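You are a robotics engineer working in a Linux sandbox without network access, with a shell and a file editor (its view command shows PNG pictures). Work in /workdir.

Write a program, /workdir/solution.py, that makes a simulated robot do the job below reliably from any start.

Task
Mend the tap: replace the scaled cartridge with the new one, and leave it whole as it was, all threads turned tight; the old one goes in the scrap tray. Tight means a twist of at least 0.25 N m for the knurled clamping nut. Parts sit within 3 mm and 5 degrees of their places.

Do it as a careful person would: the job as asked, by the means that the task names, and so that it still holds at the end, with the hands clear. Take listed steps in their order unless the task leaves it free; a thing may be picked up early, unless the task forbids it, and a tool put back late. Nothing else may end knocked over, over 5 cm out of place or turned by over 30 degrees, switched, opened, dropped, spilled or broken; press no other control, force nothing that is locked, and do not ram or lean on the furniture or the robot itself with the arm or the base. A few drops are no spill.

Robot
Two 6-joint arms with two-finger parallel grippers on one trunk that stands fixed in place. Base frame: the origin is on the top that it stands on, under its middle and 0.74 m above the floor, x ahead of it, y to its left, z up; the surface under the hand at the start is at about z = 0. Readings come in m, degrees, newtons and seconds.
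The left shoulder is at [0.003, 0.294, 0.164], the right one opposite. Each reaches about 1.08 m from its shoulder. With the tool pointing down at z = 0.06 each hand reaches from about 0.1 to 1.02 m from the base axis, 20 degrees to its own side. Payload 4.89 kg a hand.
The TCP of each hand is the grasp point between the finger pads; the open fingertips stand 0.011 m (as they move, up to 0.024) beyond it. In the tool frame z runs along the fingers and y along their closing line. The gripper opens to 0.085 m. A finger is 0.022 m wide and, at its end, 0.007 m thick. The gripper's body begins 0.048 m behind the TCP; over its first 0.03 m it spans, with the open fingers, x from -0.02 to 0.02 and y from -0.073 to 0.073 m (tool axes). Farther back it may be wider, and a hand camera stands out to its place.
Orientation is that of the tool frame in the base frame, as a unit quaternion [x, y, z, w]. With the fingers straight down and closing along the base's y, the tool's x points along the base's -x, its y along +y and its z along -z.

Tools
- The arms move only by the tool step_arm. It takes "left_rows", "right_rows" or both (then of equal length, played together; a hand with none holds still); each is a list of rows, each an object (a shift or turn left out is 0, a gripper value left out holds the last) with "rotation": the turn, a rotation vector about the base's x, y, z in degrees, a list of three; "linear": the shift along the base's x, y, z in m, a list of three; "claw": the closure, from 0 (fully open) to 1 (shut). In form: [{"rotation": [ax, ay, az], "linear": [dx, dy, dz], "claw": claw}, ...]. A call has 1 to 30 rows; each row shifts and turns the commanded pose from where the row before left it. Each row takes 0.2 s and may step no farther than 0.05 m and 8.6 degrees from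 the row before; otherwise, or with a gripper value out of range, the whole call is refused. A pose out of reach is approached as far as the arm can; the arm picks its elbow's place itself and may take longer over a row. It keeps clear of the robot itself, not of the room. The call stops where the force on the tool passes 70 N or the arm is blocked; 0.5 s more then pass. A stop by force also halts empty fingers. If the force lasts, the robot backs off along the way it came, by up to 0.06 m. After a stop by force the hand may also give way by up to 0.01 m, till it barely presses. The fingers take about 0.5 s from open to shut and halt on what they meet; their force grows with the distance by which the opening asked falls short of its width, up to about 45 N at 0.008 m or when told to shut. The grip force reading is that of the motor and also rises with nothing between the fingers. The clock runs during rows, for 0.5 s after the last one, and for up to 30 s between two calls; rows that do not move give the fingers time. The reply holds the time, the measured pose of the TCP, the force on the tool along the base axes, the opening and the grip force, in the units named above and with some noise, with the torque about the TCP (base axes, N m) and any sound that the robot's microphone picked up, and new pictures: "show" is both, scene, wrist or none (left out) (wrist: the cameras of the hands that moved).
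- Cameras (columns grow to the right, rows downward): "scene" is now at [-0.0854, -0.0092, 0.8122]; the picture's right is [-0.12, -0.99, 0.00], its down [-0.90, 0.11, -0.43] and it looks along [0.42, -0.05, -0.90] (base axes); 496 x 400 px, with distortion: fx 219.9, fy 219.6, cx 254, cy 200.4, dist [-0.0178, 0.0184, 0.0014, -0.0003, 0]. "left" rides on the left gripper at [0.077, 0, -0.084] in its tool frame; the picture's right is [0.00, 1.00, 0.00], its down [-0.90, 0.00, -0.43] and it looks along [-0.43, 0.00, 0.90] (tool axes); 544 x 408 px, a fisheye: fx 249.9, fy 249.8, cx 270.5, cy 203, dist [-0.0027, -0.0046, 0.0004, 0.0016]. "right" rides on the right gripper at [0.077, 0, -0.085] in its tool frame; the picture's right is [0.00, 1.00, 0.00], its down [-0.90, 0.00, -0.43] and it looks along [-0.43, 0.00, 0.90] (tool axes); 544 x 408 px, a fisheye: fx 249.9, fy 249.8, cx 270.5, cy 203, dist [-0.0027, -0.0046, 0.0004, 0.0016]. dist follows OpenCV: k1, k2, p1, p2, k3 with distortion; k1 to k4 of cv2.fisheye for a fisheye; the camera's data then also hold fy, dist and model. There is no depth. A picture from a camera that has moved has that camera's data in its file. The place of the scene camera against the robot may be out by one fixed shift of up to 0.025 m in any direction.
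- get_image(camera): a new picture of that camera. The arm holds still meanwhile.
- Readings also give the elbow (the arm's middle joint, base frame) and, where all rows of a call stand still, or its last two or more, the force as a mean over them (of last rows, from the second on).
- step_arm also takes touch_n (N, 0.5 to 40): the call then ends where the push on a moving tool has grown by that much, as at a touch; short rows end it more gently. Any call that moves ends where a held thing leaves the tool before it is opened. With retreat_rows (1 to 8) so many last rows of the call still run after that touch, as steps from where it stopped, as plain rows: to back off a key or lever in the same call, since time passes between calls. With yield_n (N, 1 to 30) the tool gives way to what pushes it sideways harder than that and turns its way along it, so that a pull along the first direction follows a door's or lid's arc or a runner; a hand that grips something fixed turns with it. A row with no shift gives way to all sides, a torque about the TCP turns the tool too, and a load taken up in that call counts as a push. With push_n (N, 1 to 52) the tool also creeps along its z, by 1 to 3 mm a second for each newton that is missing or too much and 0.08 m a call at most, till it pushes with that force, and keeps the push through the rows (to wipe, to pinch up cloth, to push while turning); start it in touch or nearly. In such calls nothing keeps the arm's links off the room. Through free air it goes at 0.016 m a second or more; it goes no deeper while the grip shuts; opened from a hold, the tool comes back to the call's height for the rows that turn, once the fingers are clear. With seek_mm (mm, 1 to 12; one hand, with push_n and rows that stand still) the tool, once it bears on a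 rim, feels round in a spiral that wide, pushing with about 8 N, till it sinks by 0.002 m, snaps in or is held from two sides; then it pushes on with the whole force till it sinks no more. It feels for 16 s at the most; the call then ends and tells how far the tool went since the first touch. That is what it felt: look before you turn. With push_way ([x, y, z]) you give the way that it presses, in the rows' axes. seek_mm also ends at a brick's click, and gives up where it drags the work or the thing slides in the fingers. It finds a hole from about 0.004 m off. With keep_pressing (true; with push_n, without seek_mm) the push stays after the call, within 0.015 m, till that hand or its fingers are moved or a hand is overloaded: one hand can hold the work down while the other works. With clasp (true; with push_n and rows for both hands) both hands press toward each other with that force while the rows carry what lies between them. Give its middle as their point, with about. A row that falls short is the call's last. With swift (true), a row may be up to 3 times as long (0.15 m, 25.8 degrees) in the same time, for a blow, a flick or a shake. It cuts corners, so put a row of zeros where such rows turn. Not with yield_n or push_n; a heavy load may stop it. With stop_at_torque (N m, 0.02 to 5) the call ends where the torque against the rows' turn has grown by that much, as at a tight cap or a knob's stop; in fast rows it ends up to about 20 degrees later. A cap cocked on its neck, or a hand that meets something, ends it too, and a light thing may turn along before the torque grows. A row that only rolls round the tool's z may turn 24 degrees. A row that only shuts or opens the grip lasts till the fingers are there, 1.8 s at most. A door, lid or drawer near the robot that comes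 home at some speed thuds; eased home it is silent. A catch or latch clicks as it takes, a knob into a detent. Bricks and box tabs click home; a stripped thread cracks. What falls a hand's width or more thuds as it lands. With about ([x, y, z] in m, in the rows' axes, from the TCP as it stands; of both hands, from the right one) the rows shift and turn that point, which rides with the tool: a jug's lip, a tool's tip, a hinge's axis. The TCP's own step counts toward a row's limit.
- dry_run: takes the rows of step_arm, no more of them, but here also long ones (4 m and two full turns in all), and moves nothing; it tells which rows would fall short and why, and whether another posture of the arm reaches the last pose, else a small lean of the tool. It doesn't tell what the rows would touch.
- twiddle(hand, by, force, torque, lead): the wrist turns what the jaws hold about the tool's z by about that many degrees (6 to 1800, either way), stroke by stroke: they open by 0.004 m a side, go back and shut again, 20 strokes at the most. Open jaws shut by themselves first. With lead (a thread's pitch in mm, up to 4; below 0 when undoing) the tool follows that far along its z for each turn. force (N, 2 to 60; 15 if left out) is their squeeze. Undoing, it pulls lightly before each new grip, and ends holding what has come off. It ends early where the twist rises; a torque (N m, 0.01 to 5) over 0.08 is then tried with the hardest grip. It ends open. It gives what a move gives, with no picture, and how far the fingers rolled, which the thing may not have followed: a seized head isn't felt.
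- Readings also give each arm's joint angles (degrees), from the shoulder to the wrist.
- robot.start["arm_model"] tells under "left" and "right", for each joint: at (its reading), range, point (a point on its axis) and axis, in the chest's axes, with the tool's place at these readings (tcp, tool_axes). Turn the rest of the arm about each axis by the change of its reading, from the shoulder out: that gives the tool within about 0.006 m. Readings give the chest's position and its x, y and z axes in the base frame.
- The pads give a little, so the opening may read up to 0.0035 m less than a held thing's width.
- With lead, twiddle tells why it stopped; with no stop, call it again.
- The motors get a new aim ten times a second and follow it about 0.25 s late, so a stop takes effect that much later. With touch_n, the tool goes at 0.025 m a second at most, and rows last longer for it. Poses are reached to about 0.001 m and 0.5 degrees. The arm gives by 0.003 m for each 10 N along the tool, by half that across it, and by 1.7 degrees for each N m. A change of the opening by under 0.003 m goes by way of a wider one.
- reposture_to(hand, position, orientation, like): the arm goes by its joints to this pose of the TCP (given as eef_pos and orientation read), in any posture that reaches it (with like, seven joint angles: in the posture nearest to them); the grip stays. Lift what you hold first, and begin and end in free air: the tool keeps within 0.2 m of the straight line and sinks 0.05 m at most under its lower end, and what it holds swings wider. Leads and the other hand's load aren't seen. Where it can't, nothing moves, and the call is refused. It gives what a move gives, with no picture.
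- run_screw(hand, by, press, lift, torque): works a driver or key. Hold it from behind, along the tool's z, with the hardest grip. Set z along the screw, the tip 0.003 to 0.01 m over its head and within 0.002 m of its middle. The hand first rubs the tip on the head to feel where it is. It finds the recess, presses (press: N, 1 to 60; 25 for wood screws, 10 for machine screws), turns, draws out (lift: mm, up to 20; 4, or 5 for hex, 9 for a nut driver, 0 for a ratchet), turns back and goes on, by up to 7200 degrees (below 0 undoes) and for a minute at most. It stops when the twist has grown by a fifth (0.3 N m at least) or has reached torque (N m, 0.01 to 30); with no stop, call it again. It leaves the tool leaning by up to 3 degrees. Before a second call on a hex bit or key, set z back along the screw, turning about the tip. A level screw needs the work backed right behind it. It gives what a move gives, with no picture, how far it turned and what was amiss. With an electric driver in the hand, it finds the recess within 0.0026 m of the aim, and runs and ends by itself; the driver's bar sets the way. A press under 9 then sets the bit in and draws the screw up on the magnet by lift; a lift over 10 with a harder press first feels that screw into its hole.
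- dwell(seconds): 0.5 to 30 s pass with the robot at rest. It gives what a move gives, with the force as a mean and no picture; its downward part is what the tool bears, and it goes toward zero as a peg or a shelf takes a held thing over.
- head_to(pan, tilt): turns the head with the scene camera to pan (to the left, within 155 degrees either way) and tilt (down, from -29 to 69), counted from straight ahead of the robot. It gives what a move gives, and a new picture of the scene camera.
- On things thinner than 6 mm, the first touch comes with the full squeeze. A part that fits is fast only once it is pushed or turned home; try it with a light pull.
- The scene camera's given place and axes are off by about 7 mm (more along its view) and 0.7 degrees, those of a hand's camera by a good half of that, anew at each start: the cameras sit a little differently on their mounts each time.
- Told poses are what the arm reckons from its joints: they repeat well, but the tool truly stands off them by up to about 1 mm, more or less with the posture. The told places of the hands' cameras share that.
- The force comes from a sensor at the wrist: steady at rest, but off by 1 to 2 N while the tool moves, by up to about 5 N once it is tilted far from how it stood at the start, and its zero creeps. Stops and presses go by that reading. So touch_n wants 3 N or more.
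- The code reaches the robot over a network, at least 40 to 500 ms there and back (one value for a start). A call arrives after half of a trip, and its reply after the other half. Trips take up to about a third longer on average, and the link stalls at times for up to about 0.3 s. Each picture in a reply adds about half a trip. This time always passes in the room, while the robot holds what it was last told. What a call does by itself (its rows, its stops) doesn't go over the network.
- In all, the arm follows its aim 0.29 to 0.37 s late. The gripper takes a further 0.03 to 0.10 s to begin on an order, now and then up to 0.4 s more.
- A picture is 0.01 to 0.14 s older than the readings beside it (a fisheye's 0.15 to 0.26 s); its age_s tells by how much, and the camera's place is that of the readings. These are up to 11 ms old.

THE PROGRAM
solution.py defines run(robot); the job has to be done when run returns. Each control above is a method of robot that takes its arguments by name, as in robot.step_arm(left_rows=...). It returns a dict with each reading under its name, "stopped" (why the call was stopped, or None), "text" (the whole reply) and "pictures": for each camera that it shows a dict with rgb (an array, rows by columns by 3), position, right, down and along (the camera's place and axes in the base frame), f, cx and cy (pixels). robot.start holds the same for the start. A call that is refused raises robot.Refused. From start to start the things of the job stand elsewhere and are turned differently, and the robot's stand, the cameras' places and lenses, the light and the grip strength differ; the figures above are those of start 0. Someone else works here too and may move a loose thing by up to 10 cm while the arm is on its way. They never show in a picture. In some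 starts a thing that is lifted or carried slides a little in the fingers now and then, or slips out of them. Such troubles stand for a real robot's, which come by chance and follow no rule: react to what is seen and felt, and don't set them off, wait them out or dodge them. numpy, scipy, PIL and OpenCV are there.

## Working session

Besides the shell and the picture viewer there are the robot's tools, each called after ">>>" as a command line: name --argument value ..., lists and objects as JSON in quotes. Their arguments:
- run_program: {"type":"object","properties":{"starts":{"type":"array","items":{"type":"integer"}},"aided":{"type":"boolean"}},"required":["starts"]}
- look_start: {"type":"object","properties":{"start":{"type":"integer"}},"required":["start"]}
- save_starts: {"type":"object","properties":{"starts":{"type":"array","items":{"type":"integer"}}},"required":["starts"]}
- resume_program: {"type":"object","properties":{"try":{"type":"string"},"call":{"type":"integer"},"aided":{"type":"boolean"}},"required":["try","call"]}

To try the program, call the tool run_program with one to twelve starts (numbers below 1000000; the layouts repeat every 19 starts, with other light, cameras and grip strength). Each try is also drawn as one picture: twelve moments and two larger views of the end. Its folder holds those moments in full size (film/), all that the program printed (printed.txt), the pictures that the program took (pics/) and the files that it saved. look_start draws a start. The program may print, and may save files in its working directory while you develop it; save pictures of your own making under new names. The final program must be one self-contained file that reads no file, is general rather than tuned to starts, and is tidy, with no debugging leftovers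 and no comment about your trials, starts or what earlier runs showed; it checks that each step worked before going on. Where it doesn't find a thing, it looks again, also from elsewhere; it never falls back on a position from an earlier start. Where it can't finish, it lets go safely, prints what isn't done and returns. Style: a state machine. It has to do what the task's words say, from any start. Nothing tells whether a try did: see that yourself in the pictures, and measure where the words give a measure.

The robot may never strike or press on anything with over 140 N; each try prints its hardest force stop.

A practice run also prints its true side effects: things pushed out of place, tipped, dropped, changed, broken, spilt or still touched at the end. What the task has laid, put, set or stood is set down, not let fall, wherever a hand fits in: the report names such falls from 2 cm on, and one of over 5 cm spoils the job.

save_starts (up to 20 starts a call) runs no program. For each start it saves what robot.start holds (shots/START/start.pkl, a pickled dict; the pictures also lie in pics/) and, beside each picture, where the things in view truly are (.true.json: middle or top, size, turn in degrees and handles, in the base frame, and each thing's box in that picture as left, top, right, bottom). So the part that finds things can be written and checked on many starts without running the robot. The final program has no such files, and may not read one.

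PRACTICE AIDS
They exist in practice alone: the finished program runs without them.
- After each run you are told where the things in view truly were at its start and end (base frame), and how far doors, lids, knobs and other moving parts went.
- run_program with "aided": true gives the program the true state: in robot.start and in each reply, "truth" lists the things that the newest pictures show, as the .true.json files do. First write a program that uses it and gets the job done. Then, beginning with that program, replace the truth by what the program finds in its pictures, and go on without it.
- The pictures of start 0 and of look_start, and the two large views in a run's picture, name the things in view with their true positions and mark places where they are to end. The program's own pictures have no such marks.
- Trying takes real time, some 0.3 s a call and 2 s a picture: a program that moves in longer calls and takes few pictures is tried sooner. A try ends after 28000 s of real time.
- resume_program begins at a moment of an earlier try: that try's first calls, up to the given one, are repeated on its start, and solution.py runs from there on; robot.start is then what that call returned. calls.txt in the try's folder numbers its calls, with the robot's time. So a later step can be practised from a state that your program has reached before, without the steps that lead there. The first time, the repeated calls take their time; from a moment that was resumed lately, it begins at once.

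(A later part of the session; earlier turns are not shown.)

View /workdir/v1.png

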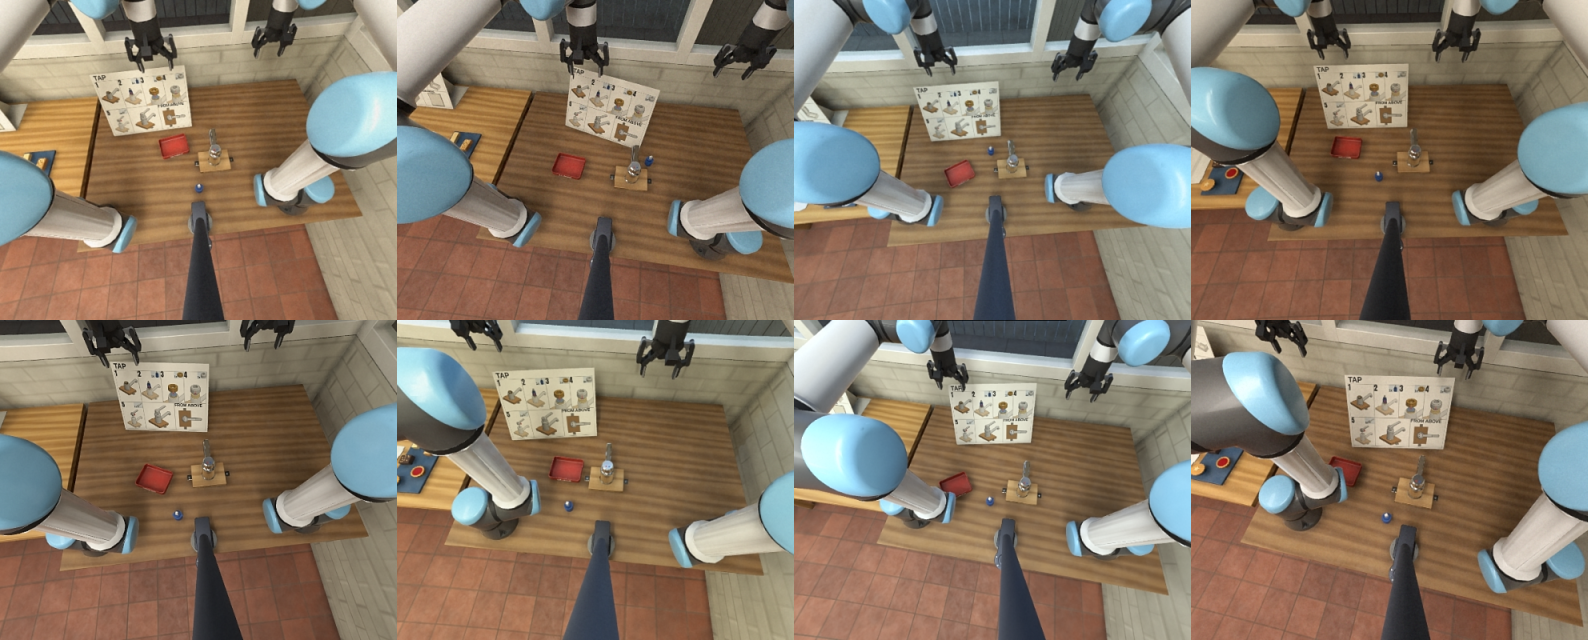

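```bash
cd /workdir && ls -la src dev runs && wc -l src/*.py && cat dev/build.sh
```

```text
dev:
total 184
drwxr-xr-x 2 agent agent 4096 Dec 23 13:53 .
drwxr-xr-x 8 agent agent 4096 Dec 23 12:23 ..
-rwxr-xr-x 1 agent agent  244 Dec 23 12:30 build.sh
-rw-r--r-- 1 agent agent 3119 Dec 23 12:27 cal.pkl
-rw-r--r-- 1 agent agent 4807 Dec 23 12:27 cal_old.pkl
-rw-r--r-- 1 agent agent 1690 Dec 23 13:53 common.py
-rw-r--r-- 1 agent agent  991 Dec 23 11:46 dbg.py
-rw-r--r-- 1 agent agent  810 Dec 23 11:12 e1.py
-rw-r--r-- 1 agent agent 4698 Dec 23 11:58 e10.py
-rw-r--r-- 1 agent agent 3679 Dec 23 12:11 e11.py
-rw-r--r-- 1 agent agent 1447 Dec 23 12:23 e12.py
-rw-r--r-- 1 agent agent  535 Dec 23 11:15 e2.py
-rw-r--r-- 1 agent agent 1317 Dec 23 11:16 e3.py
-rw-r--r-- 1 agent agent  640 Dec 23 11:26 e4.py
-rw-r--r-- 1 agent agent 1323 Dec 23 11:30 e5.py
-rw-r--r-- 1 agent agent 1264 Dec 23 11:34 e6.py
-rw-r--r-- 1 agent agent 1197 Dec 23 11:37 e7.py
-rw-r--r-- 1 agent agent 1514 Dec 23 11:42 e8.py
-rw-r--r-- 1 agent agent 1431 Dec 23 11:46 e9.py
-rw-r--r-- 1 agent agent  279 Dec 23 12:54 ed.py
-rw-r--r-- 1 agent agent 2894 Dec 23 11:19 lib0.py
-rw-r--r-- 1 agent agent  802 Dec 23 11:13 mont.py
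-rw-r--r-- 1 agent agent  530 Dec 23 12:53 mounts.pkl
-rw-r--r-- 1 agent agent  397 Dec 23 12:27 t1.py
-rw-r--r-- 1 agent agent  464 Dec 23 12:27 t10.py
-rw-r--r-- 1 agent agent  588 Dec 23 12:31 t11.py
-rw-r--r-- 1 agent agent  317 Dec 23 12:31 t12.py
-rw-r--r-- 1 agent agent 1357 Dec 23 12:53 t13.py
-rw-r--r-- 1 agent agent  563 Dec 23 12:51 t14.py
-rw-r--r-- 1 agent agent 5046 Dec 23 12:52 t15.py
-rw-r--r-- 1 agent agent  545 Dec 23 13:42 t16.py
-rw-r--r-- 1 agent agent 1555 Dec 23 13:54 t17.py
-rw-r--r-- 1 agent agent  750 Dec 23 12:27 t2.py
-rw-r--r-- 1 agent agent  534 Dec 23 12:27 t3.py
-rw-r--r-- 1 agent agent 1037 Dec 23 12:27 t4.py
-rw-r--r-- 1 agent agent  650 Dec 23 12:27 t5.py
-rw-r--r-- 1 agent agent 2363 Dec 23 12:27 t6.py
-rw-r--r-- 1 agent agent 1141 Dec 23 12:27 t7.py
-rw-r--r-- 1 agent agent 1839 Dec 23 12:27 t8.py
-rw-r--r-- 1 agent agent  968 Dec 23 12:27 t9.py
-rw-r--r-- 1 agent agent  305 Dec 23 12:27 tail.py
-rw-r--r-- 1 agent agent 3733 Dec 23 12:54 trace.py
-rw-r--r-- 1 agent agent  563 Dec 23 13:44 x.py

runs:
total 232
drwxr-xr-x 58 agent agent 4096 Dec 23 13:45 .
drwxr-xr-x  8 agent agent 4096 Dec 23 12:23 ..
drwxr-xr-x  4 agent agent 4096 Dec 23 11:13 002_start0
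drwxr-xr-x  4 agent agent 4096 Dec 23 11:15 003_start0
drwxr-xr-x  4 agent agent 4096 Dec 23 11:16 004_start0
drwxr-xr-x  4 agent agent 4096 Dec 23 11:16 004_start1
drwxr-xr-x  4 agent agent 4096 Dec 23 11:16 004_start2
drwxr-xr-x  4 agent agent 4096 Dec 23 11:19 005_start0
drwxr-xr-x  4 agent agent 4096 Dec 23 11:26 006_start0
drwxr-xr-x  4 agent agent 4096 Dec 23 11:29 007_start0
drwxr-xr-x  4 agent agent 4096 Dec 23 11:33 008_start0
drwxr-xr-x  4 agent agent 4096 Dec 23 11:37 009_start0
drwxr-xr-x  4 agent agent 4096 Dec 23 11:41 010_start0
drwxr-xr-x  4 agent agent 4096 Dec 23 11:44 011_start0
drwxr-xr-x  4 agent agent 4096 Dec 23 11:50 012_start0
drwxr-xr-x  4 agent agent 4096 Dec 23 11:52 013_start11
drwxr-xr-x  4 agent agent 4096 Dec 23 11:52 013_start17
drwxr-xr-x  4 agent agent 4096 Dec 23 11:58 013_start2
drwxr-xr-x  4 agent agent 4096 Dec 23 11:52 013_start5
drwxr-xr-x  4 agent agent 4096 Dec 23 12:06 014_start1
drwxr-xr-x  4 agent agent 4096 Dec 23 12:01 014_start11
drwxr-xr-x  4 agent agent 4096 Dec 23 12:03 014_start12
drwxr-xr-x  4 agent agent 4096 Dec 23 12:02 014_start13
drwxr-xr-x  4 agent agent 4096 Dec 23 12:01 014_start16
drwxr-xr-x  4 agent agent 4096 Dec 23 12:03 014_start17
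drwxr-xr-x  4 agent agent 4096 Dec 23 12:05 014_start3
drwxr-xr-x  4 agent agent 4096 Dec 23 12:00 014_start4
drwxr-xr-x  4 agent agent 4096 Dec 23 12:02 014_start5
drwxr-xr-x  4 agent agent 4096 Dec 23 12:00 014_start6
drwxr-xr-x  4 agent agent 4096 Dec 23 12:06 014_start7
drwxr-xr-x  4 agent agent 4096 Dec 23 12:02 014_start8
drwxr-xr-x  4 agent agent 4096 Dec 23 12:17 015_start1
drwxr-xr-x  4 agent agent 4096 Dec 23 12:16 015_start10
drwxr-xr-x  4 agent agent 4096 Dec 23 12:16 015_start12
drwxr-xr-x  4 agent agent 4096 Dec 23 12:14 015_start13
drwxr-xr-x  4 agent agent 4096 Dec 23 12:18 015_start16
drwxr-xr-x  4 agent agent 4096 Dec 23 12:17 015_start17
drwxr-xr-x  4 agent agent 4096 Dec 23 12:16 015_start2
drwxr-xr-x  4 agent agent 4096 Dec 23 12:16 015_start3
drwxr-xr-x  4 agent agent 4096 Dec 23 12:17 015_start5
drwxr-xr-x  4 agent agent 4096 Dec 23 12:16 015_start7
drwxr-xr-x  4 agent agent 4096 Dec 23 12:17 015_start8
drwxr-xr-x  4 agent agent 4096 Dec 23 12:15 015_start9
drwxr-xr-x  4 agent agent 4096 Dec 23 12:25 016_start3
drwxr-xr-x  4 agent agent 4096 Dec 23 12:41 017_start1
drwxr-xr-x  4 agent agent 4096 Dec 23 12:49 017_start2
drwxr-xr-x  4 agent agent 4096 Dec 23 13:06 018_start0
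drwxr-xr-x  4 agent agent 4096 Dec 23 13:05 018_start11
drwxr-xr-x  4 agent agent 4096 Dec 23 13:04 018_start14
drwxr-xr-x  4 agent agent 4096 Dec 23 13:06 018_start15
drwxr-xr-x  4 agent agent 4096 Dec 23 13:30 018_start16
drwxr-xr-x  4 agent agent 4096 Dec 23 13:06 018_start18
drwxr-xr-x  4 agent agent 4096 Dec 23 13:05 018_start2
drwxr-xr-x  4 agent agent 4096 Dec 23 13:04 018_start3
drwxr-xr-x  4 agent agent 4096 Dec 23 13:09 018_start4
drwxr-xr-x  4 agent agent 4096 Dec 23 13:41 018_start6
drwxr-xr-x  3 agent agent 4096 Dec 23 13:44 019_start16
drwxr-xr-x  4 agent agent 4096 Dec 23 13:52 020_start0

src:
total 108
drwxr-xr-x 2 agent agent  4096 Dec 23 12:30 .
drwxr-xr-x 8 agent agent  4096 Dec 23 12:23 ..
-rw-r--r-- 1 agent agent  2582 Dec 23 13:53 a_base.py
-rw-r--r-- 1 agent agent  7247 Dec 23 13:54 b_view.py
-rw-r--r-- 1 agent agent  6127 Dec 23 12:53 c0_parts.py
-rw-r--r-- 1 agent agent  5913 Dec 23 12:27 c1_fit.py
-rw-r--r-- 1 agent agent  3082 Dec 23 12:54 c2_find.py
-rw-r--r-- 1 agent agent  4670 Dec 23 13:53 c3_kit.py
-rw-r--r-- 1 agent agent  8882 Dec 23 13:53 d_hand.py
-rw-r--r-- 1 agent agent  8489 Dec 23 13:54 e_room.py
-rw-r--r-- 1 agent agent 10742 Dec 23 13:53 f_pilot.py
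-rw-r--r-- 1 agent agent 21222 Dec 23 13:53 g_job.py
  106 src/a_base.py
  155 src/b_view.py
  109 src/c0_parts.py
  113 src/c1_fit.py
   64 src/c2_find.py
   97 src/c3_kit.py
  193 src/d_hand.py
  159 src/e_room.py
  187 src/f_pilot.py
  442 src/g_job.py
 1625 total
#!/bin/sh
# build.sh [extra dev files] : concatenates src (+ extras) into solution.py
cd /workdir && cat src/*.py "$@" > solution.py && python3 -c "
import time;t=time.time();exec(open('solution.py').read());print('ok',round(time.time()-t,1))"
```

```bash
cd /workdir && cat src/a_base.py src/b_view.py src/c0_parts.py
```

```text
"""Mend a mixer tap: swap its scaled cartridge for the new one and close it up again.

Lengths are in metres and angles in degrees. A pose is a 4 x 4 matrix in the base frame.
A part's own frame has its origin in the middle of its foot and z up along its axis.
"""
import re
from collections import namedtuple
from enum import Enum
from functools import cached_property, lru_cache
from itertools import islice, product

import cv2
import numpy as np
from scipy import ndimage
from scipy.optimize import least_squares
from scipy.spatial.transform import Rotation


class Setback(Exception):
    """A step did not work; the state machine takes stock and tries again."""


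class Dropped(Setback):
    """What the hand carried has left the fingers."""


# ---------------------------------------------------------------- poses

X, Y, Z = np.eye(3)


def shift(x=0.0, y=0.0, z=0.0):
    pose = np.eye(4)
    pose[:3, 3] = x, y, z
    return pose


def turn(vector):
    """The pose that turns by a rotation vector."""
    pose = np.eye(4)
    pose[:3, :3] = cv2.Rodrigues(np.radians(np.asarray(vector, float)))[0]
    return pose


def shift_and_turn(change):
    return shift(*change[:3]) @ turn(change[3:])


def turn_between(first, second):
    return Rotation.from_matrix(second[:3, :3] @ first[:3, :3].T).as_rotvec(degrees=True)


def inverse(pose):
    return np.linalg.inv(pose)


def carry_points(pose, points):
    return np.asarray(points) @ pose[:3, :3].T + pose[:3, 3]


def at_height(pose, z):
    return shift(z=z - pose[2, 3]) @ pose


def length(vector):
    return np.linalg.norm(vector, axis=-1)


def unit(vector):
    return vector / np.maximum(length(vector), 1e-12)[..., None]


def wrap(angle, period=360.0):
    return (angle + period / 2) % period - period / 2


def bearing(vector):
    return np.degrees(np.arctan2(vector[1], vector[0]))


def lean(pose):
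    """How far the pose's z stands off the vertical."""
    return np.degrees(np.arccos(np.clip(pose[2, 2], -1, 1)))


def split_turn(pose):
    """The pose's turn as a yaw about the vertical, followed by a swing about a level axis."""
    axis = np.cross(Z, pose[:3, 2])
    swing = (unit(axis) if length(axis) > 1e-9 else X) * lean(pose)
    return bearing((turn(-swing) @ pose)[:3, 0]), swing


def upright(place, yaw=0.0, z=0.0):
    return shift(place[0], place[1], z) @ turn(Z * yaw)


FINGERS_DOWN = turn(Y * 180)


def hand_down(place, yaw, z):
    return upright(place, yaw, z) @ FINGERS_DOWN


def slant(tool):
    """How far the fingers point off straight down."""
    return 180 - lean(tool)


# ---------------------------------------------------------------- pictures

CAMERA_PLACE = (0.077, 0.0, -0.085)


class View:
    """A picture of the hand's fisheye camera, with the geometry that goes with it."""

    def __init__(self, picture, mount_error, tool, opening):
        self.told = shift(*carry_points(tool, CAMERA_PLACE))
        self.told[:3, :3] = np.column_stack([picture[axis] for axis in ("right", "down", "along")])
        self.pose = self.told @ mount_error
        self.tool, self.hand = tool.copy(), hand_boxes(opening) + [[-0.002], [0.002]]
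        self.focal = np.array([picture["f"], picture["fy"]])
        self.middle = np.array([picture["cx"], picture["cy"]])
        self.bend = np.append(np.asarray(picture["dist"])[::-1], 1.0)
        self.rgb = np.asarray(picture["rgb"], np.float32)
        self.tones = np.log(blur(self.rgb, 0.7) + 12)
        self.screens = []
        self.earlier = None

    @cached_property
    def edges(self):
        """Each pixel's edge as a vector at twice its normal's angle; a clear edge has length 1."""
        down, right = np.gradient(self.tones, axis=(0, 1))
        twice = np.dstack([(right ** 2 - down ** 2).sum(axis=2), 2 * (right * down).sum(axis=2)])
        power = (right ** 2 + down ** 2).sum(axis=2)
        return twice / (0.5 * power + 0.5 * cv2.dilate(power, np.ones((3, 3))) + 0.07 ** 2)[..., None]

    @cached_property
    def colours(self):
        """Red over green, green over blue, and brightness, as logarithms."""
        red, green, blue = cv2.split(blur(self.tones, 1.0))
        return np.dstack([red - green, green - blue, (red + green + blue) / 3])

    @cached_property
    def foreign(self):
        """From 0 where a pixel has the table's colour to 1 where it clearly has not."""
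        table = level_grid((0.1, -0.45), (0.45, 0.35), 0.005, 0.0).reshape(-1, 3)
        wood = sample(self.colours, self.project(table[self.sees(table)]))
        apart = np.abs(wood - np.median(wood, axis=0))
        wood = wood[np.all(apart < 4 * np.median(apart, axis=0), axis=1)]
        spread = np.cov(wood.T) + np.diag([0.015, 0.02, 0.1]) ** 2
        off = self.colours - wood.mean(axis=0)
        return ramp(np.sqrt((off @ np.linalg.inv(spread) * off).sum(axis=2)), 3.5, 6.5)

    @cached_property
    def news(self):
        """Like foreign, but without what an earlier view from the same place showed as well."""
        if self.earlier is None:
            return self.foreign
        before, play = self.earlier.tones, np.ones((5, 5))
        now = self.tones - np.median(self.tones - before, axis=(0, 1))
        change = np.maximum(now - cv2.dilate(before, play), cv2.erode(before, play) - now).max(axis=2)
        return self.foreign * cv2.dilate(ramp(change, 0.06, 0.16), play)

    @cached_property
    def table(self):
        """1 where a pixel shows the table, else 0."""
        return np.float32(largest_patch(ndimage.binary_opening(self.foreign < 0.6, iterations=3)))

    @cached_property
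    def tints(self):
        """How much each pixel looks blue, red, brass or grey, from 0 to 1."""
        reddish, yellowish, _ = cv2.split(self.colours)
        blue, red = ramp(-yellowish, 0.12, 0.27), ramp(reddish - yellowish, 0.25, 0.4)
        brass = ramp(yellowish - reddish, 0.25, 0.45)
        return {"blue": blue, "red": red, "brass": brass, "grey": self.foreign * (1 - red) * (1 - brass)}

    def seeming(self, mount_error):
        """How things would seem to be moved in this view if the camera's mount had that error."""
        return self.pose @ inverse(self.told @ mount_error)

    def project(self, points):
        local = (np.asarray(points) - self.pose[:3, 3]) @ self.pose[:3, :3]
        aside = np.hypot(local[..., 0], local[..., 1]) + 1e-12
        angle = np.arctan2(aside, local[..., 2])
        spread = angle * np.polyval(self.bend, np.minimum(angle, 1.4) ** 2) / aside
        return self.middle + self.focal * local[..., :2] * spread[..., None]

    def frames(self, pixels):
        size = np.array(self.rgb.shape[1::-1])
        return (np.all((pixels > 3) & (pixels < size - 4), axis=-1)
                & (length(pixels - self.middle) < 0.49 * size[0]))

    def sees(self, points):
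        """Which points are in the picture, and neither behind the hand nor behind a screen."""
        seen = self.frames(self.project(points))
        for pose, boxes in [(self.tool, self.hand)] + self.screens:
            back = inverse(pose)
            seen &= ~hidden(carry_points(back, self.pose[:3, 3]), carry_points(back, points), boxes)
        return seen


def blur(image, width):
    return cv2.GaussianBlur(image, (0, 0), width)


def ramp(values, low, high):
    return np.clip((values - low) / (high - low), 0, 1).astype(np.float32)


def largest_patch(mask):
    labels = ndimage.label(mask)[0]
    return labels == 1 + np.argmax(np.bincount(labels.ravel(), minlength=2)[1:])


def sample(image, pixels):
    grid = np.ascontiguousarray(pixels, np.float32)
    grid = grid.reshape(-1, pixels.shape[-2], 2)
    values = cv2.remap(image, grid, None, cv2.INTER_LINEAR, borderMode=cv2.BORDER_REPLICATE)
    return values.reshape(pixels.shape[:-1] + image.shape[2:])


def level_grid(low, high, cell, z):
    xs, ys = (np.arange(a, b + cell / 2, cell) for a, b in zip(low, high))
    return np.stack(np.meshgrid(xs, ys, [z], indexing="ij"), axis=-1)[:, :, 0]


def from_above(views, images, grid):
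    """What each view's image holds at the grid's points; masked where the view doesn't show them."""
    return np.ma.array([sample(image, view.project(grid)) for view, image in zip(views, images)],
                       mask=[~view.sees(grid) for view in views])


def hidden(eye, points, boxes):
    """Which points lie behind one of the boxes, each given by its low and its high corner."""
    enters, leaves = np.float32(0), np.float32(1)
    for axis in range(3):
        ray = np.float32(points[..., axis, None] - eye[axis] + 1e-9)
        near, far = (np.float32(boxes[:, side, axis] - eye[axis]) / ray for side in (0, 1))
        enters, leaves = np.maximum(enters, np.minimum(near, far)), np.minimum(leaves, np.maximum(near, far))
    return (enters < leaves).any(axis=-1)


def fingertip(opening):
    """How far the fingertips stand beyond the TCP: they swing on links as they shut."""
    link = 0.05715
    return 0.024 - link + np.sqrt(link ** 2 - (opening / 2 - 0.0056) ** 2)


def hand_boxes(opening):
    """The gripper as boxes in the tool frame: its body, and each finger's pad and links."""
    tip, gap = fingertip(opening), opening / 2
    finger = [((-0.011, gap, tip - 0.0375), (0.011, gap + 0.0075, tip)),
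              ((-0.008, gap + 0.006, tip - 0.045), (0.008, gap + 0.014, tip - 0.004)),
              ((-0.0175, gap + 0.002, tip - 0.060), (0.0175, gap + 0.034, tip - 0.038)),
              ((-0.0195, gap / 2 + 0.002, -0.06), (0.0195, gap / 2 + 0.052, tip - 0.055))]
    boxes = [((-0.02, -0.07, -0.078), (0.02, 0.07, -0.052)), ((-0.038, -0.04, -0.2), (0.038, 0.04, -0.09)),
             ((-0.058, -0.02, -0.13), (-0.035, 0.02, -0.08))]
    for low, high in finger:
        boxes += [(low, high), ((low[0], -high[1], low[2]), (high[0], -low[1], high[2]))]
    return np.array(boxes)


# ---------------------------------------------------------------- the parts' shapes (in mm)

def lathe(*profile, foot=(0, 0, 0)):
    """A round solid from its (radius, height) outline, which runs up on the outside.

    Gives its edges (point, direction, the two faces' normals, sharpness) and a test for inside.
    """
    profile = np.array(profile) / 1000
    sides = np.roll(profile, -1, axis=0) - profile
    normals = unit(sides[:, ::-1] * (1, -1))

    def spun(pair, angle):
        return np.array([pair[0] * np.cos(angle), pair[0] * np.sin(angle), pair[1]])

    edges = []
    for index, (corner, side) in enumerate(zip(profile, sides)):
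        before, after = normals[index - 1], normals[index]
        for a in np.linspace(0, 2 * np.pi, int(2 * np.pi * corner[0] / EDGE_STEP), endpoint=False):
            edges.append((spun(corner, a), spun((1, 0), a + np.pi / 2), spun(before, a), spun(after, a),
                          before @ after < 0.9))
        count = round(length(side) / EDGE_STEP) if abs(side[1]) > 1e-6 else 0
        for a in np.radians(np.arange(0, 360, 10)):
            edges += [(spun(corner + side * (k + 0.5) / count, a), spun(unit(side), a),
                       spun(after, a - np.radians(5)), spun(after, a + np.radians(5)), False) for k in range(count)]

    def inside(points):
        radius, height = length(points[..., :2] - foot[:2]), points[..., 2] - foot[2]
        crossings = [((height > z) != (height > z + up)) & (radius < r + out * (height - z) / up)
                     for (r, z), (out, up) in zip(profile, sides) if abs(up) > 1e-6]
        return np.sum(crossings, axis=0) % 2 == 1

    return [(point + foot, *rest) for point, *rest in edges], inside


def block(middle, size, pitch=0.0):
    """A box, as edges and a test for inside."""
    pose, half = shift(*np.array(middle) / 1000) @ turn(Y * pitch), np.array(size) / 2000
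    axes, edges = pose[:3, :3].T, []
    for a, b, c in ((0, 1, 2), (1, 2, 0), (2, 0, 1)):
        count = max(2, round(2 * half[a] / EDGE_STEP))
        for u, v in ((1, 1), (1, -1), (-1, 1), (-1, -1)):
            start = pose[:3, 3] + u * half[b] * axes[b] + v * half[c] * axes[c]
            edges += [(start + axes[a] * half[a] * ((2 * k + 1) / count - 1), axes[a], u * axes[b], v * axes[c], True)
                      for k in range(count)]
    return edges, lambda points: np.all(np.abs(carry_points(inverse(pose), points)) < half, axis=-1)


EDGE_STEP = 0.0025


class Shape:
    """Solids joined into one thing, which can tell what edges an eye sees on it."""

    CELL = 0.0005

    def __init__(self, *solids):
        edges = [edge for own, _ in solids for edge in own]
        self.points, self.ways, self.faces_a, self.faces_b, self.sharp = map(np.array, zip(*edges))
        self.low, high = self.points.min(axis=0) - 0.002, self.points.max(axis=0) + 0.002
        self.middle = (self.low + high) / 2
        self.radius = length(self.points - self.middle).max()
        cells = np.moveaxis(np.indices(((high - self.low) / self.CELL).astype(int)), 0, -1)
        self.filled = np.any([inside(self.low + (cells + 0.5) * self.CELL) for _, inside in solids], axis=0)

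    def holds(self, points):
        cells = np.clip(((points - self.low) / self.CELL).astype(int), 0, np.array(self.filled.shape) - 1)
        return self.filled[cells[..., 0], cells[..., 1], cells[..., 2]]

    def edges_seen(self, eye):
        sight = unit(eye - self.points)
        front_a, front_b = ((sight * faces).sum(axis=1) > 0 for faces in (self.faces_a, self.faces_b))
        shown = np.flatnonzero((front_a != front_b) | (front_a & self.sharp))
        start = self.points[shown] + 0.0006 * unit(self.faces_a[shown] + self.faces_b[shown])
        steps = 0.1 * np.linspace(0, 1, 24) ** 2
        return shown[~self.holds(start[:, None] + sight[shown, None] * steps[:, None]).any(axis=1)]


DOTS = np.array([(-8, -6, 29.2), (-8, 6, 29.2)]) / 1000
LEVER_SHAPE = Shape(lathe((0, 0), (22.9, 0), (22.9, 24.6), (19, 29.1), (0, 29.1)),
                    block((56, 0, 30.3), (80, 17.5, 5.5), pitch=-8), block((0, 0, 1), (11.5, 11.5, 2)),
                    *(lathe((0, -2), (2.8, -2), (2.8, 0), (0, 0), foot=dot) for dot in DOTS))
COVER_SHAPE = Shape(lathe((26.5, 0), (28.3, 0), (28.3, 14), (27.6, 18.6), (25.7, 22.8), (22.7, 26.1), (18.8, 28.2),
                          (14.6, 28.9), (13.3, 28.9), (13.3, 22.1), (24, 22.1), (26.5, 16)))
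NUT_SHAPE = Shape(lathe((21, 0), (24.6, 0), (23.6, 17.1), (12.9, 17.1), (12.9, 11.8), (21, 11.8)))
CARTRIDGE_SHAPE = Shape(lathe((0, 0), (16.3, 0), (17.5, 2.5), (17.5, 36.1), (12.5, 36.1), (12.5, 49.1), (0, 49.1)),
                        block((0, 0, 58.7), (10.1, 10.1, 19.4)), block((0, 0, 31.5), (7, 41, 5.4)))
BOARD_SHAPE = Shape(block((0, 0, 8.4), (108.6, 148.7, 16.8)))

# The space that things take up, as boxes with rounded corners: x from, to; y from, to; z from, to; radius.
LEVER_BULK = np.array([(-23, 23, -23, 23, 0, 29, 23), (20, 97, -10, 10, 22, 40, 0)]) / 1000
COVER_BULK = np.array([(-28, 28, -28, 28, 0, 28, 28)]) / 1000
NUT_BULK = np.array([(-24, 24, -24, 24, 0, 17, 24)]) / 1000
CARTRIDGE_BULK = np.array([(-18, 18, -20, 20, 0, 38, 18), (-12, 12, -12, 12, 38, 50, 12), (-6, 6, -6, 6, 50, 70, 4)]) / 1000
TAP_BULK = np.array([(-55, 55, -75, 75, 0, 18, 0), (-11, 11, -97, 97, 0, 9, 0), (-28, 28, -28, 28, 18, 80, 28),
                     (-21, 21, -21, 21, 80, 93, 21), (20, 153, -11, 11, 42, 77, 10)]) / 1000
TRAY_BULK = np.array([(-70, 70, -55, 55, 0, 4, 0), (-71, -65, -55, 55, 0, 28, 0), (65, 71, -55, 55, 0, 28, 0),
                      (-70, 70, -56, -50, 0, 28, 0), (-70, 70, 50, 56, 0, 28, 0)]) / 1000
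TRAY_FLOOR, TRAY_RIM = TRAY_BULK[:2, 5]


def distance_to(bulk, pose, points):
    """How far each point is from the thing; below 0 inside it."""
    local = carry_points(inverse(pose), points)[..., None, :]
    beyond = np.maximum(bulk[:, 0:6:2] - local, local - bulk[:, 1:6:2])
    aside = beyond[..., :2] + bulk[:, 6:]
    level = length(np.maximum(aside, 0)) + np.minimum(aside.max(axis=-1), 0) - bulk[:, 6]
    return np.maximum(level, beyond[..., 2]).min(axis=-1)
```

```bash
cd /workdir && cat src/c1_fit.py src/c2_find.py src/c3_kit.py
```

```text
# ---------------------------------------------------------------- fitting a shape to pictures

def outline(view, shape, pose):
    """The shape's edge points that the view shows: in the part's frame, as pixels, and their normals."""
    shown = shape.edges_seen(carry_points(inverse(pose), view.pose[:3, 3]))
    shown = shown[view.sees(carry_points(pose, shape.points[shown]))]
    pixels, ahead = (view.project(carry_points(pose, shape.points[shown] + step * shape.ways[shown]))
                     for step in (0, 0.0005))
    return shape.points[shown], pixels, unit(ahead - pixels)[:, ::-1] * (1, -1)


def nearest_edges(view, pixels, normals, reach):
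    """For each pixel, the way along its normal to the best edge within reach, and its worth."""
    steps = np.arange(-reach - 1, reach + 1.25, 0.5)
    along = normals[:, ::-1] * (1, -1)
    lines = pixels[:, None] + normals[:, None] * steps[:, None]
    colours = sum(sample(view.rgb, lines + aside * along[:, None]) for aside in (-1, 0, 1)) / 3
    slope = length(ndimage.gaussian_filter1d(colours, 1.2, axis=1, order=1, mode="nearest"))
    slope /= colours.mean(axis=(1, 2))[:, None] + 40
    left, middle, right = slope[:, :-2], slope[:, 1:-1], slope[:, 2:]
    peaks = middle * ((middle >= left) & (middle > right))
    best = np.argmax(np.sqrt(peaks) * np.exp(-(steps[1:-1] / reach) ** 2), axis=1)[:, None]
    left, middle, right, peak = (np.take_along_axis(v, best, axis=1)[:, 0] for v in (left, middle, right, peaks))
    fraction = np.clip((right - left) / (2 * (2 * middle - left - right) + 1e-9), -1, 1)
    return steps[1:-1][best[:, 0]] + 0.5 * fraction, peak ** 2 / (peak ** 2 + 0.025 ** 2)


def adjust(sights, count):
    """The change, a vector of about unit size, for which sights(change) lie best on the pictures' edges.

    A sight is a view, a shape and the shape's pose.
    """
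    change = np.zeros(count)
    for reach in (5, 4, 3, 2.5, 2, 2):
        slopes, misses, worths = [np.zeros((0, count))], [[]], [[]]
        nudged = [sights(change + 1e-3 * axis) for axis in np.eye(count)]
        for sight, *others in zip(sights(change), *nudged):
            points, pixels, normals = outline(*sight)
            if len(points):
                moves = [view.project(carry_points(pose, points)) - pixels for view, _, pose in others]
                slopes.append((moves * normals).sum(axis=2).T / 1e-3)
                miss, worth = nearest_edges(sight[0], pixels, normals, reach)
                misses.append(miss)
                worths.append(worth)
        slope, miss, worth = map(np.concatenate, (slopes, misses, worths))
        step = np.zeros(count)
        for _ in range(5):
            weighted = slope.T * worth / (1 + ((miss - slope @ step) / (0.3 * reach)) ** 2)
            step = np.linalg.solve(weighted @ slope + np.eye(count), weighted @ miss - change)
        change += step
    return change


ANY_WAY = (0.01, 0.01, 0.01, 20, 20, 20)
ON_THE_LEVEL = (0.01, 0.01, 0, 0, 0, 20)


def refine(views, shape, guess, freedom, axes=np.eye(3)):
    """Draw the pose onto the pictures' edges; freedom is how far it may shift and turn in these axes."""
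    pivot = shift(*carry_points(guess, shape.middle))
    pivot[:3, :3] = axes

    def moved(change):
        return pivot @ shift_and_turn(change * freedom) @ inverse(pivot) @ guess

    return moved(adjust(lambda change: [(view, shape, moved(change)) for view in views], 6))


def agreement(edges, pixels, normals):
    """How well the picture's edges at these pixels run across these normals, summed over the pixels."""
    twice = np.column_stack([normals[:, 0] ** 2 - normals[:, 1] ** 2, 2 * normals[:, 0] * normals[:, 1]])
    return sample(edges, pixels).reshape(pixels.shape[:-2] + (-1,)) @ np.float32(twice.ravel())


def likeness(views, shape, pose):
    """From about 0 where the pictures show no such shape in this pose, to 1."""
    outlines = [(view.edges, *outline(view, shape, pose)[1:]) for view in views]
    count = sum(len(pixels) for _, pixels, _ in outlines)
    return sum(agreement(*seen) for seen in outlines if len(seen[1])) / (count + 20 * len(views))


def search(views, shape, seeds, shifts, keep):
    """Try each seed pose with each shift. Gives the best few poses, one for a seed."""
    place = carry_points(seeds[0], shape.middle)
    soft = [blur(view.edges, 0.002 * view.focal[0] / length(place - view.pose[:3, 3])) for view in views]
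    tried = []
    for seed in seeds:
        total, count = np.zeros(len(shifts)), 20 * len(views)
        for view, edges in zip(views, soft):
            points, pixels, normals = (values[::2] for values in outline(view, shape, seed))
            if len(points):
                points = carry_points(seed, points)
                slopes = [(view.project(points + 0.01 * axis) - view.project(points - 0.01 * axis)) / 0.02
                          for axis in (X, Y, Z)]
                moves = np.tensordot(np.float32(shifts), np.float32(slopes), 1)
                total += agreement(edges, np.float32(pixels) + moves, normals)
                count += len(points)
        tried.append((total.max() / count, shift(*shifts[total.argmax()]) @ seed))
    return [pose for _, pose in sorted(tried, key=lambda one: -one[0])[:keep]]


def fits(views, shape, seeds, shifts, freedom, keep=10, axes=np.eye(3)):
    """The likeness and the refined pose for each of the best seeds, the likest first."""
    poses = [refine(views, shape, pose, freedom, axes) for pose in search(views, shape, seeds, shifts, keep)]
    return sorted(((likeness(views, shape, pose), pose) for pose in poses), key=lambda one: -one[0])


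def disc(reach, heights=(0.0,), cell=0.003):
    """Shifts that fill a level disc, at each height."""
    shifts = np.concatenate([level_grid((-reach, -reach), (reach, reach), cell, z) for z in heights]).reshape(-1, 3)
    return shifts[length(shifts[:, :2]) <= reach + 1e-6]


# ---------------------------------------------------------------- the tap and the camera's mount

LEVER_SEAT = 0.1105
DOT_HEIGHT = LEVER_SEAT + DOTS[0, 2]
DOT_SPACING = length(DOTS[1] - DOTS[0])
MOUNT_PLAY = np.array([0.004, 0.004, 0.008, 0.5, 0.5, 0.5])


def find_dots(view, place, reach):
    """The pixels of the blue and the red dot on the lever's hub near this place, or None."""
    cell = 0.0005
    grid = level_grid(place - reach, place + reach, cell, DOT_HEIGHT)
    rgb = sample(view.rgb, view.project(grid))
    warmth = (rgb[..., 0] - rgb[..., 2]) / (rgb.sum(axis=-1) + 60)
    redness = (rgb[..., 0] - rgb[..., 1]) / (rgb.sum(axis=-1) + 60)
    rim = np.radians(np.arange(0, 360, 30))

    def spots(shade):
        shade = ndimage.gaussian_filter(shade, 1.5)
        around = [ndimage.shift(shade, 10 * np.array([np.cos(a), np.sin(a)]), order=0, mode="nearest") for a in rim]
        strength = (shade - np.max(around, axis=0)) * view.sees(grid)
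        peaks = np.argwhere((strength == ndimage.maximum_filter(strength, 11)) & (strength > 0.025))
        return [(strength[tuple(peak)], peak) for peak in peaks]

    def middle(shade, peak):
        cells = np.moveaxis(np.indices(shade.shape), 0, -1)
        for _ in range(3):
            apart = length(cells - peak)
            floor, top = np.median(shade[abs(apart - 10) < 1]), np.median(shade[apart < 3])
            weight = np.clip((shade - floor) / (top - floor + 1e-9), 0.3, 0.8) - 0.3
            peak = np.array(ndimage.center_of_mass((weight + 1e-9) * (apart < 9)))
        return grid[0, 0] + np.append(peak * cell, 0)

    reds = spots(redness)
    pairs = [(blue_strength * red_strength, blue, red) for blue_strength, blue in spots(-warmth)
             for red_strength, red in reds if abs(length(blue - red) * cell - DOT_SPACING) < 0.003]
    if not pairs:
        return None
    _, blue, red = max(pairs, key=lambda pair: pair[0])
    return view.project(np.array([middle(rgb[..., 2] - rgb[..., 0], blue), middle(rgb[..., 0] - rgb[..., 1], red)]))


def fit_tap(views, dots, place):
    """The tap's pose and the error of the camera's mount: roughly by the dots, then by the edges."""
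    def tap_and_mount(values):
        return upright(place + 0.01 * values[:2], 10 * values[2]), shift_and_turn(values[3:] * MOUNT_PLAY)

    def dot_misses(values):
        tap, mount = tap_and_mount(values)
        misses = [view.project(carry_points(view.seeming(mount) @ tap @ shift(z=LEVER_SEAT), DOTS)) - pixels
                  for view, pixels in zip(views, dots)]
        return np.append(np.ravel(misses) / 0.3, values[3:])

    tries = [least_squares(dot_misses, np.eye(9)[2] * yaw / 10, loss="soft_l1", f_scale=3) for yaw in (0, 120, 240)]
    rough = min(tries, key=lambda result: result.cost).x

    def sights(change):
        tap, mount = tap_and_mount(rough + change)
        return [(view, shape, view.seeming(mount) @ tap @ shift(z=z))
                for view in views for shape, z in ((LEVER_SHAPE, LEVER_SEAT), (BOARD_SHAPE, 0))]

    return tap_and_mount(rough + adjust(sights, 9))


# ---------------------------------------------------------------- the parts: how they lie and how they are held

THICK = 0.016 * Z
Grip = namedtuple("Grip", "tool point width cost")


def grip(point, width, depth, pitch=0.0, facing=np.eye(4), cost=0.0):
    """The fingers shut on this point of a part, with their tips that deep beyond it."""
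    tool = shift(*point) @ facing @ turn(Y * pitch) @ FINGERS_DOWN @ shift(z=depth - fingertip(width))
    return Grip(tool, np.array(point), width, cost + 0.003 / depth)


def slanted_grips(points, width, facings=(np.eye(4),), most=180):
    return [grip(point, width, depth, pitch, facing)
            for point, depth, pitch, facing in product(points, (0.005, 0.011), range(-most, most + 1, 15), facings)]


class Where(Enum):
    ON_TAP = "is still to come off the tap"
    LOOSE = "is not in its place"
    LOST = "could not be found"
    DONE = "is in its place"


class Part:
    """A part of the tap: what it is like, and what is known of it now.

    work_grips hold it for the work at the tap, other grips for standing it up. rests are the attitudes
    in which it may be let go on the table, each with its cost; from those below PASSING_REST it ends upright.
    """

    PASSING_REST = 6
    tint, period, flips = "grey", 15, (0, 180)
    rests = [(0, np.eye(4)), (1, turn(Y * 15)), (1, turn(Y * -15)), (6, turn(Y * 90)), (6, turn(Y * -90)), (14, turn(Y * 180))]
    attitudes = [turn(Z * yaw) @ turn(Y * tilt) for tilt in (20, 40, 65, 90, 115, 140, 160)
                 for yaw in np.linspace(0, 360, int(25 * np.sin(np.radians(tilt))), endpoint=False)]

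    def __init__(self, name, where=Where.ON_TAP, tint=None):
        self.name, self.where, self.tint = name, where, tint or self.tint
        self.pose = self.last_place = None
        self.setbacks = self.searches = 0
        self.ready = self.set_down = self.fast = False

    def fit_for_work(self, pose, held):
        return lean(pose) < 0.1 and any(held is work_grip for work_grip in self.work_grips)

    def lowest(self, pose):
        return carry_points(pose, self.shape.points)[:, 2].min()

    def resting(self, attitude, place, z=0.0):
        """The pose in this attitude with the thick of the part over the place and its lowest point at z."""
        thick = carry_points(attitude, THICK)
        return shift(place[0] - thick[0], place[1] - thick[1], z - self.lowest(attitude)) @ attitude

    def alike(self, pose):
        """The poses that are the same as this one to the fingers."""
        if 1 < lean(pose) < 179:
            pose = shift(*pose[:3, 3]) @ turn(Z * bearing(pose[:3, 2])) @ turn(Y * lean(pose))
            return [pose @ turn(Z * spin) for spin in range(0, 360, 15)]
        return [pose @ turn(Z * spin) for spin in range(0, 360, self.period)]


class Lever(Part):
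    shape, bulk, seat, period, flips = LEVER_SHAPE, LEVER_BULK, LEVER_SEAT, 360, (0,)
    handle = [(0.037, 0, 0.028), (0.06, 0, 0.031)]
    work_grips = [grip(handle[0], 0.0195, 0.022), grip(handle[0], 0.0195, 0.022, facing=turn(Z * 180), cost=1)]
    grips = (slanted_grips([(0.039, 0, 0.024), (0.039, 0, 0.028), (0.06, 0, 0.027)], 0.0195, (np.eye(4), turn(Z * 180)))
             + slanted_grips(handle, 0.008, [turn(Y * -8) @ turn(X * 90) @ turn(Z * spin) for spin in (0, 180)]))
    rests = [(0, np.eye(4)), (1, turn(X * 20)), (1, turn(X * -20)), (2, turn(X * 35)), (2, turn(X * -35)),
             (1.5, turn(Y * -25)), (3, turn(Y * -40)), (5, turn(Y * -50)),
             (14, turn(X * 90)), (14, turn(X * -90)), (14, turn(Y * 6) @ turn(X * 180))]
    attitudes = [turn(Z * yaw) @ turn(Y * pitch) @ turn(X * roll) for yaw, pitch, roll
                 in product(range(0, 360, 10), range(-42, 57, 14), (0, 30, -30, 90, -90, 150, -150, 180))]

    def alike(self, pose):
        return [pose]


class Cover(Part):
    shape, bulk, seat = COVER_SHAPE, COVER_BULK, 0.0802
    work_grips = [grip((0, 0, 0.0135), 0.0563, 0.0115)]
    grips = slanted_grips([(0, 0, 0.007), (0, 0, 0.014)], 0.0563)


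class Nut(Part):
    shape, bulk, seat, tint = NUT_SHAPE, NUT_BULK, 0.082, "brass"
    work_grips = [grip((0, 0, 0.0135), 0.049, 0.0115)]
    grips = slanted_grips([(0, 0, 0.0035), (0, 0, 0.0085), (0, 0, 0.0135)], 0.049)


class Cartridge(Part):
    shape, bulk, seat, period, flips = CARTRIDGE_SHAPE, CARTRIDGE_BULK, 0.058, 180, (0,)
    work_grips = [grip((0, 0, 0.063), 0.0101, 0.0115, facing=turn(Z * spin)) for spin in (0, 90)]
    grips = [grip((0, 0, 0.063), 0.0115, 0.011 - abs(pitch) / 8000, pitch) for pitch in range(-60, 61, 15)]
    rests = [(0, np.eye(4)), (1, turn(Y * 15)), (1, turn(Y * -15)), (14, turn(Y * 90)), (14, turn(Y * -90))]
```

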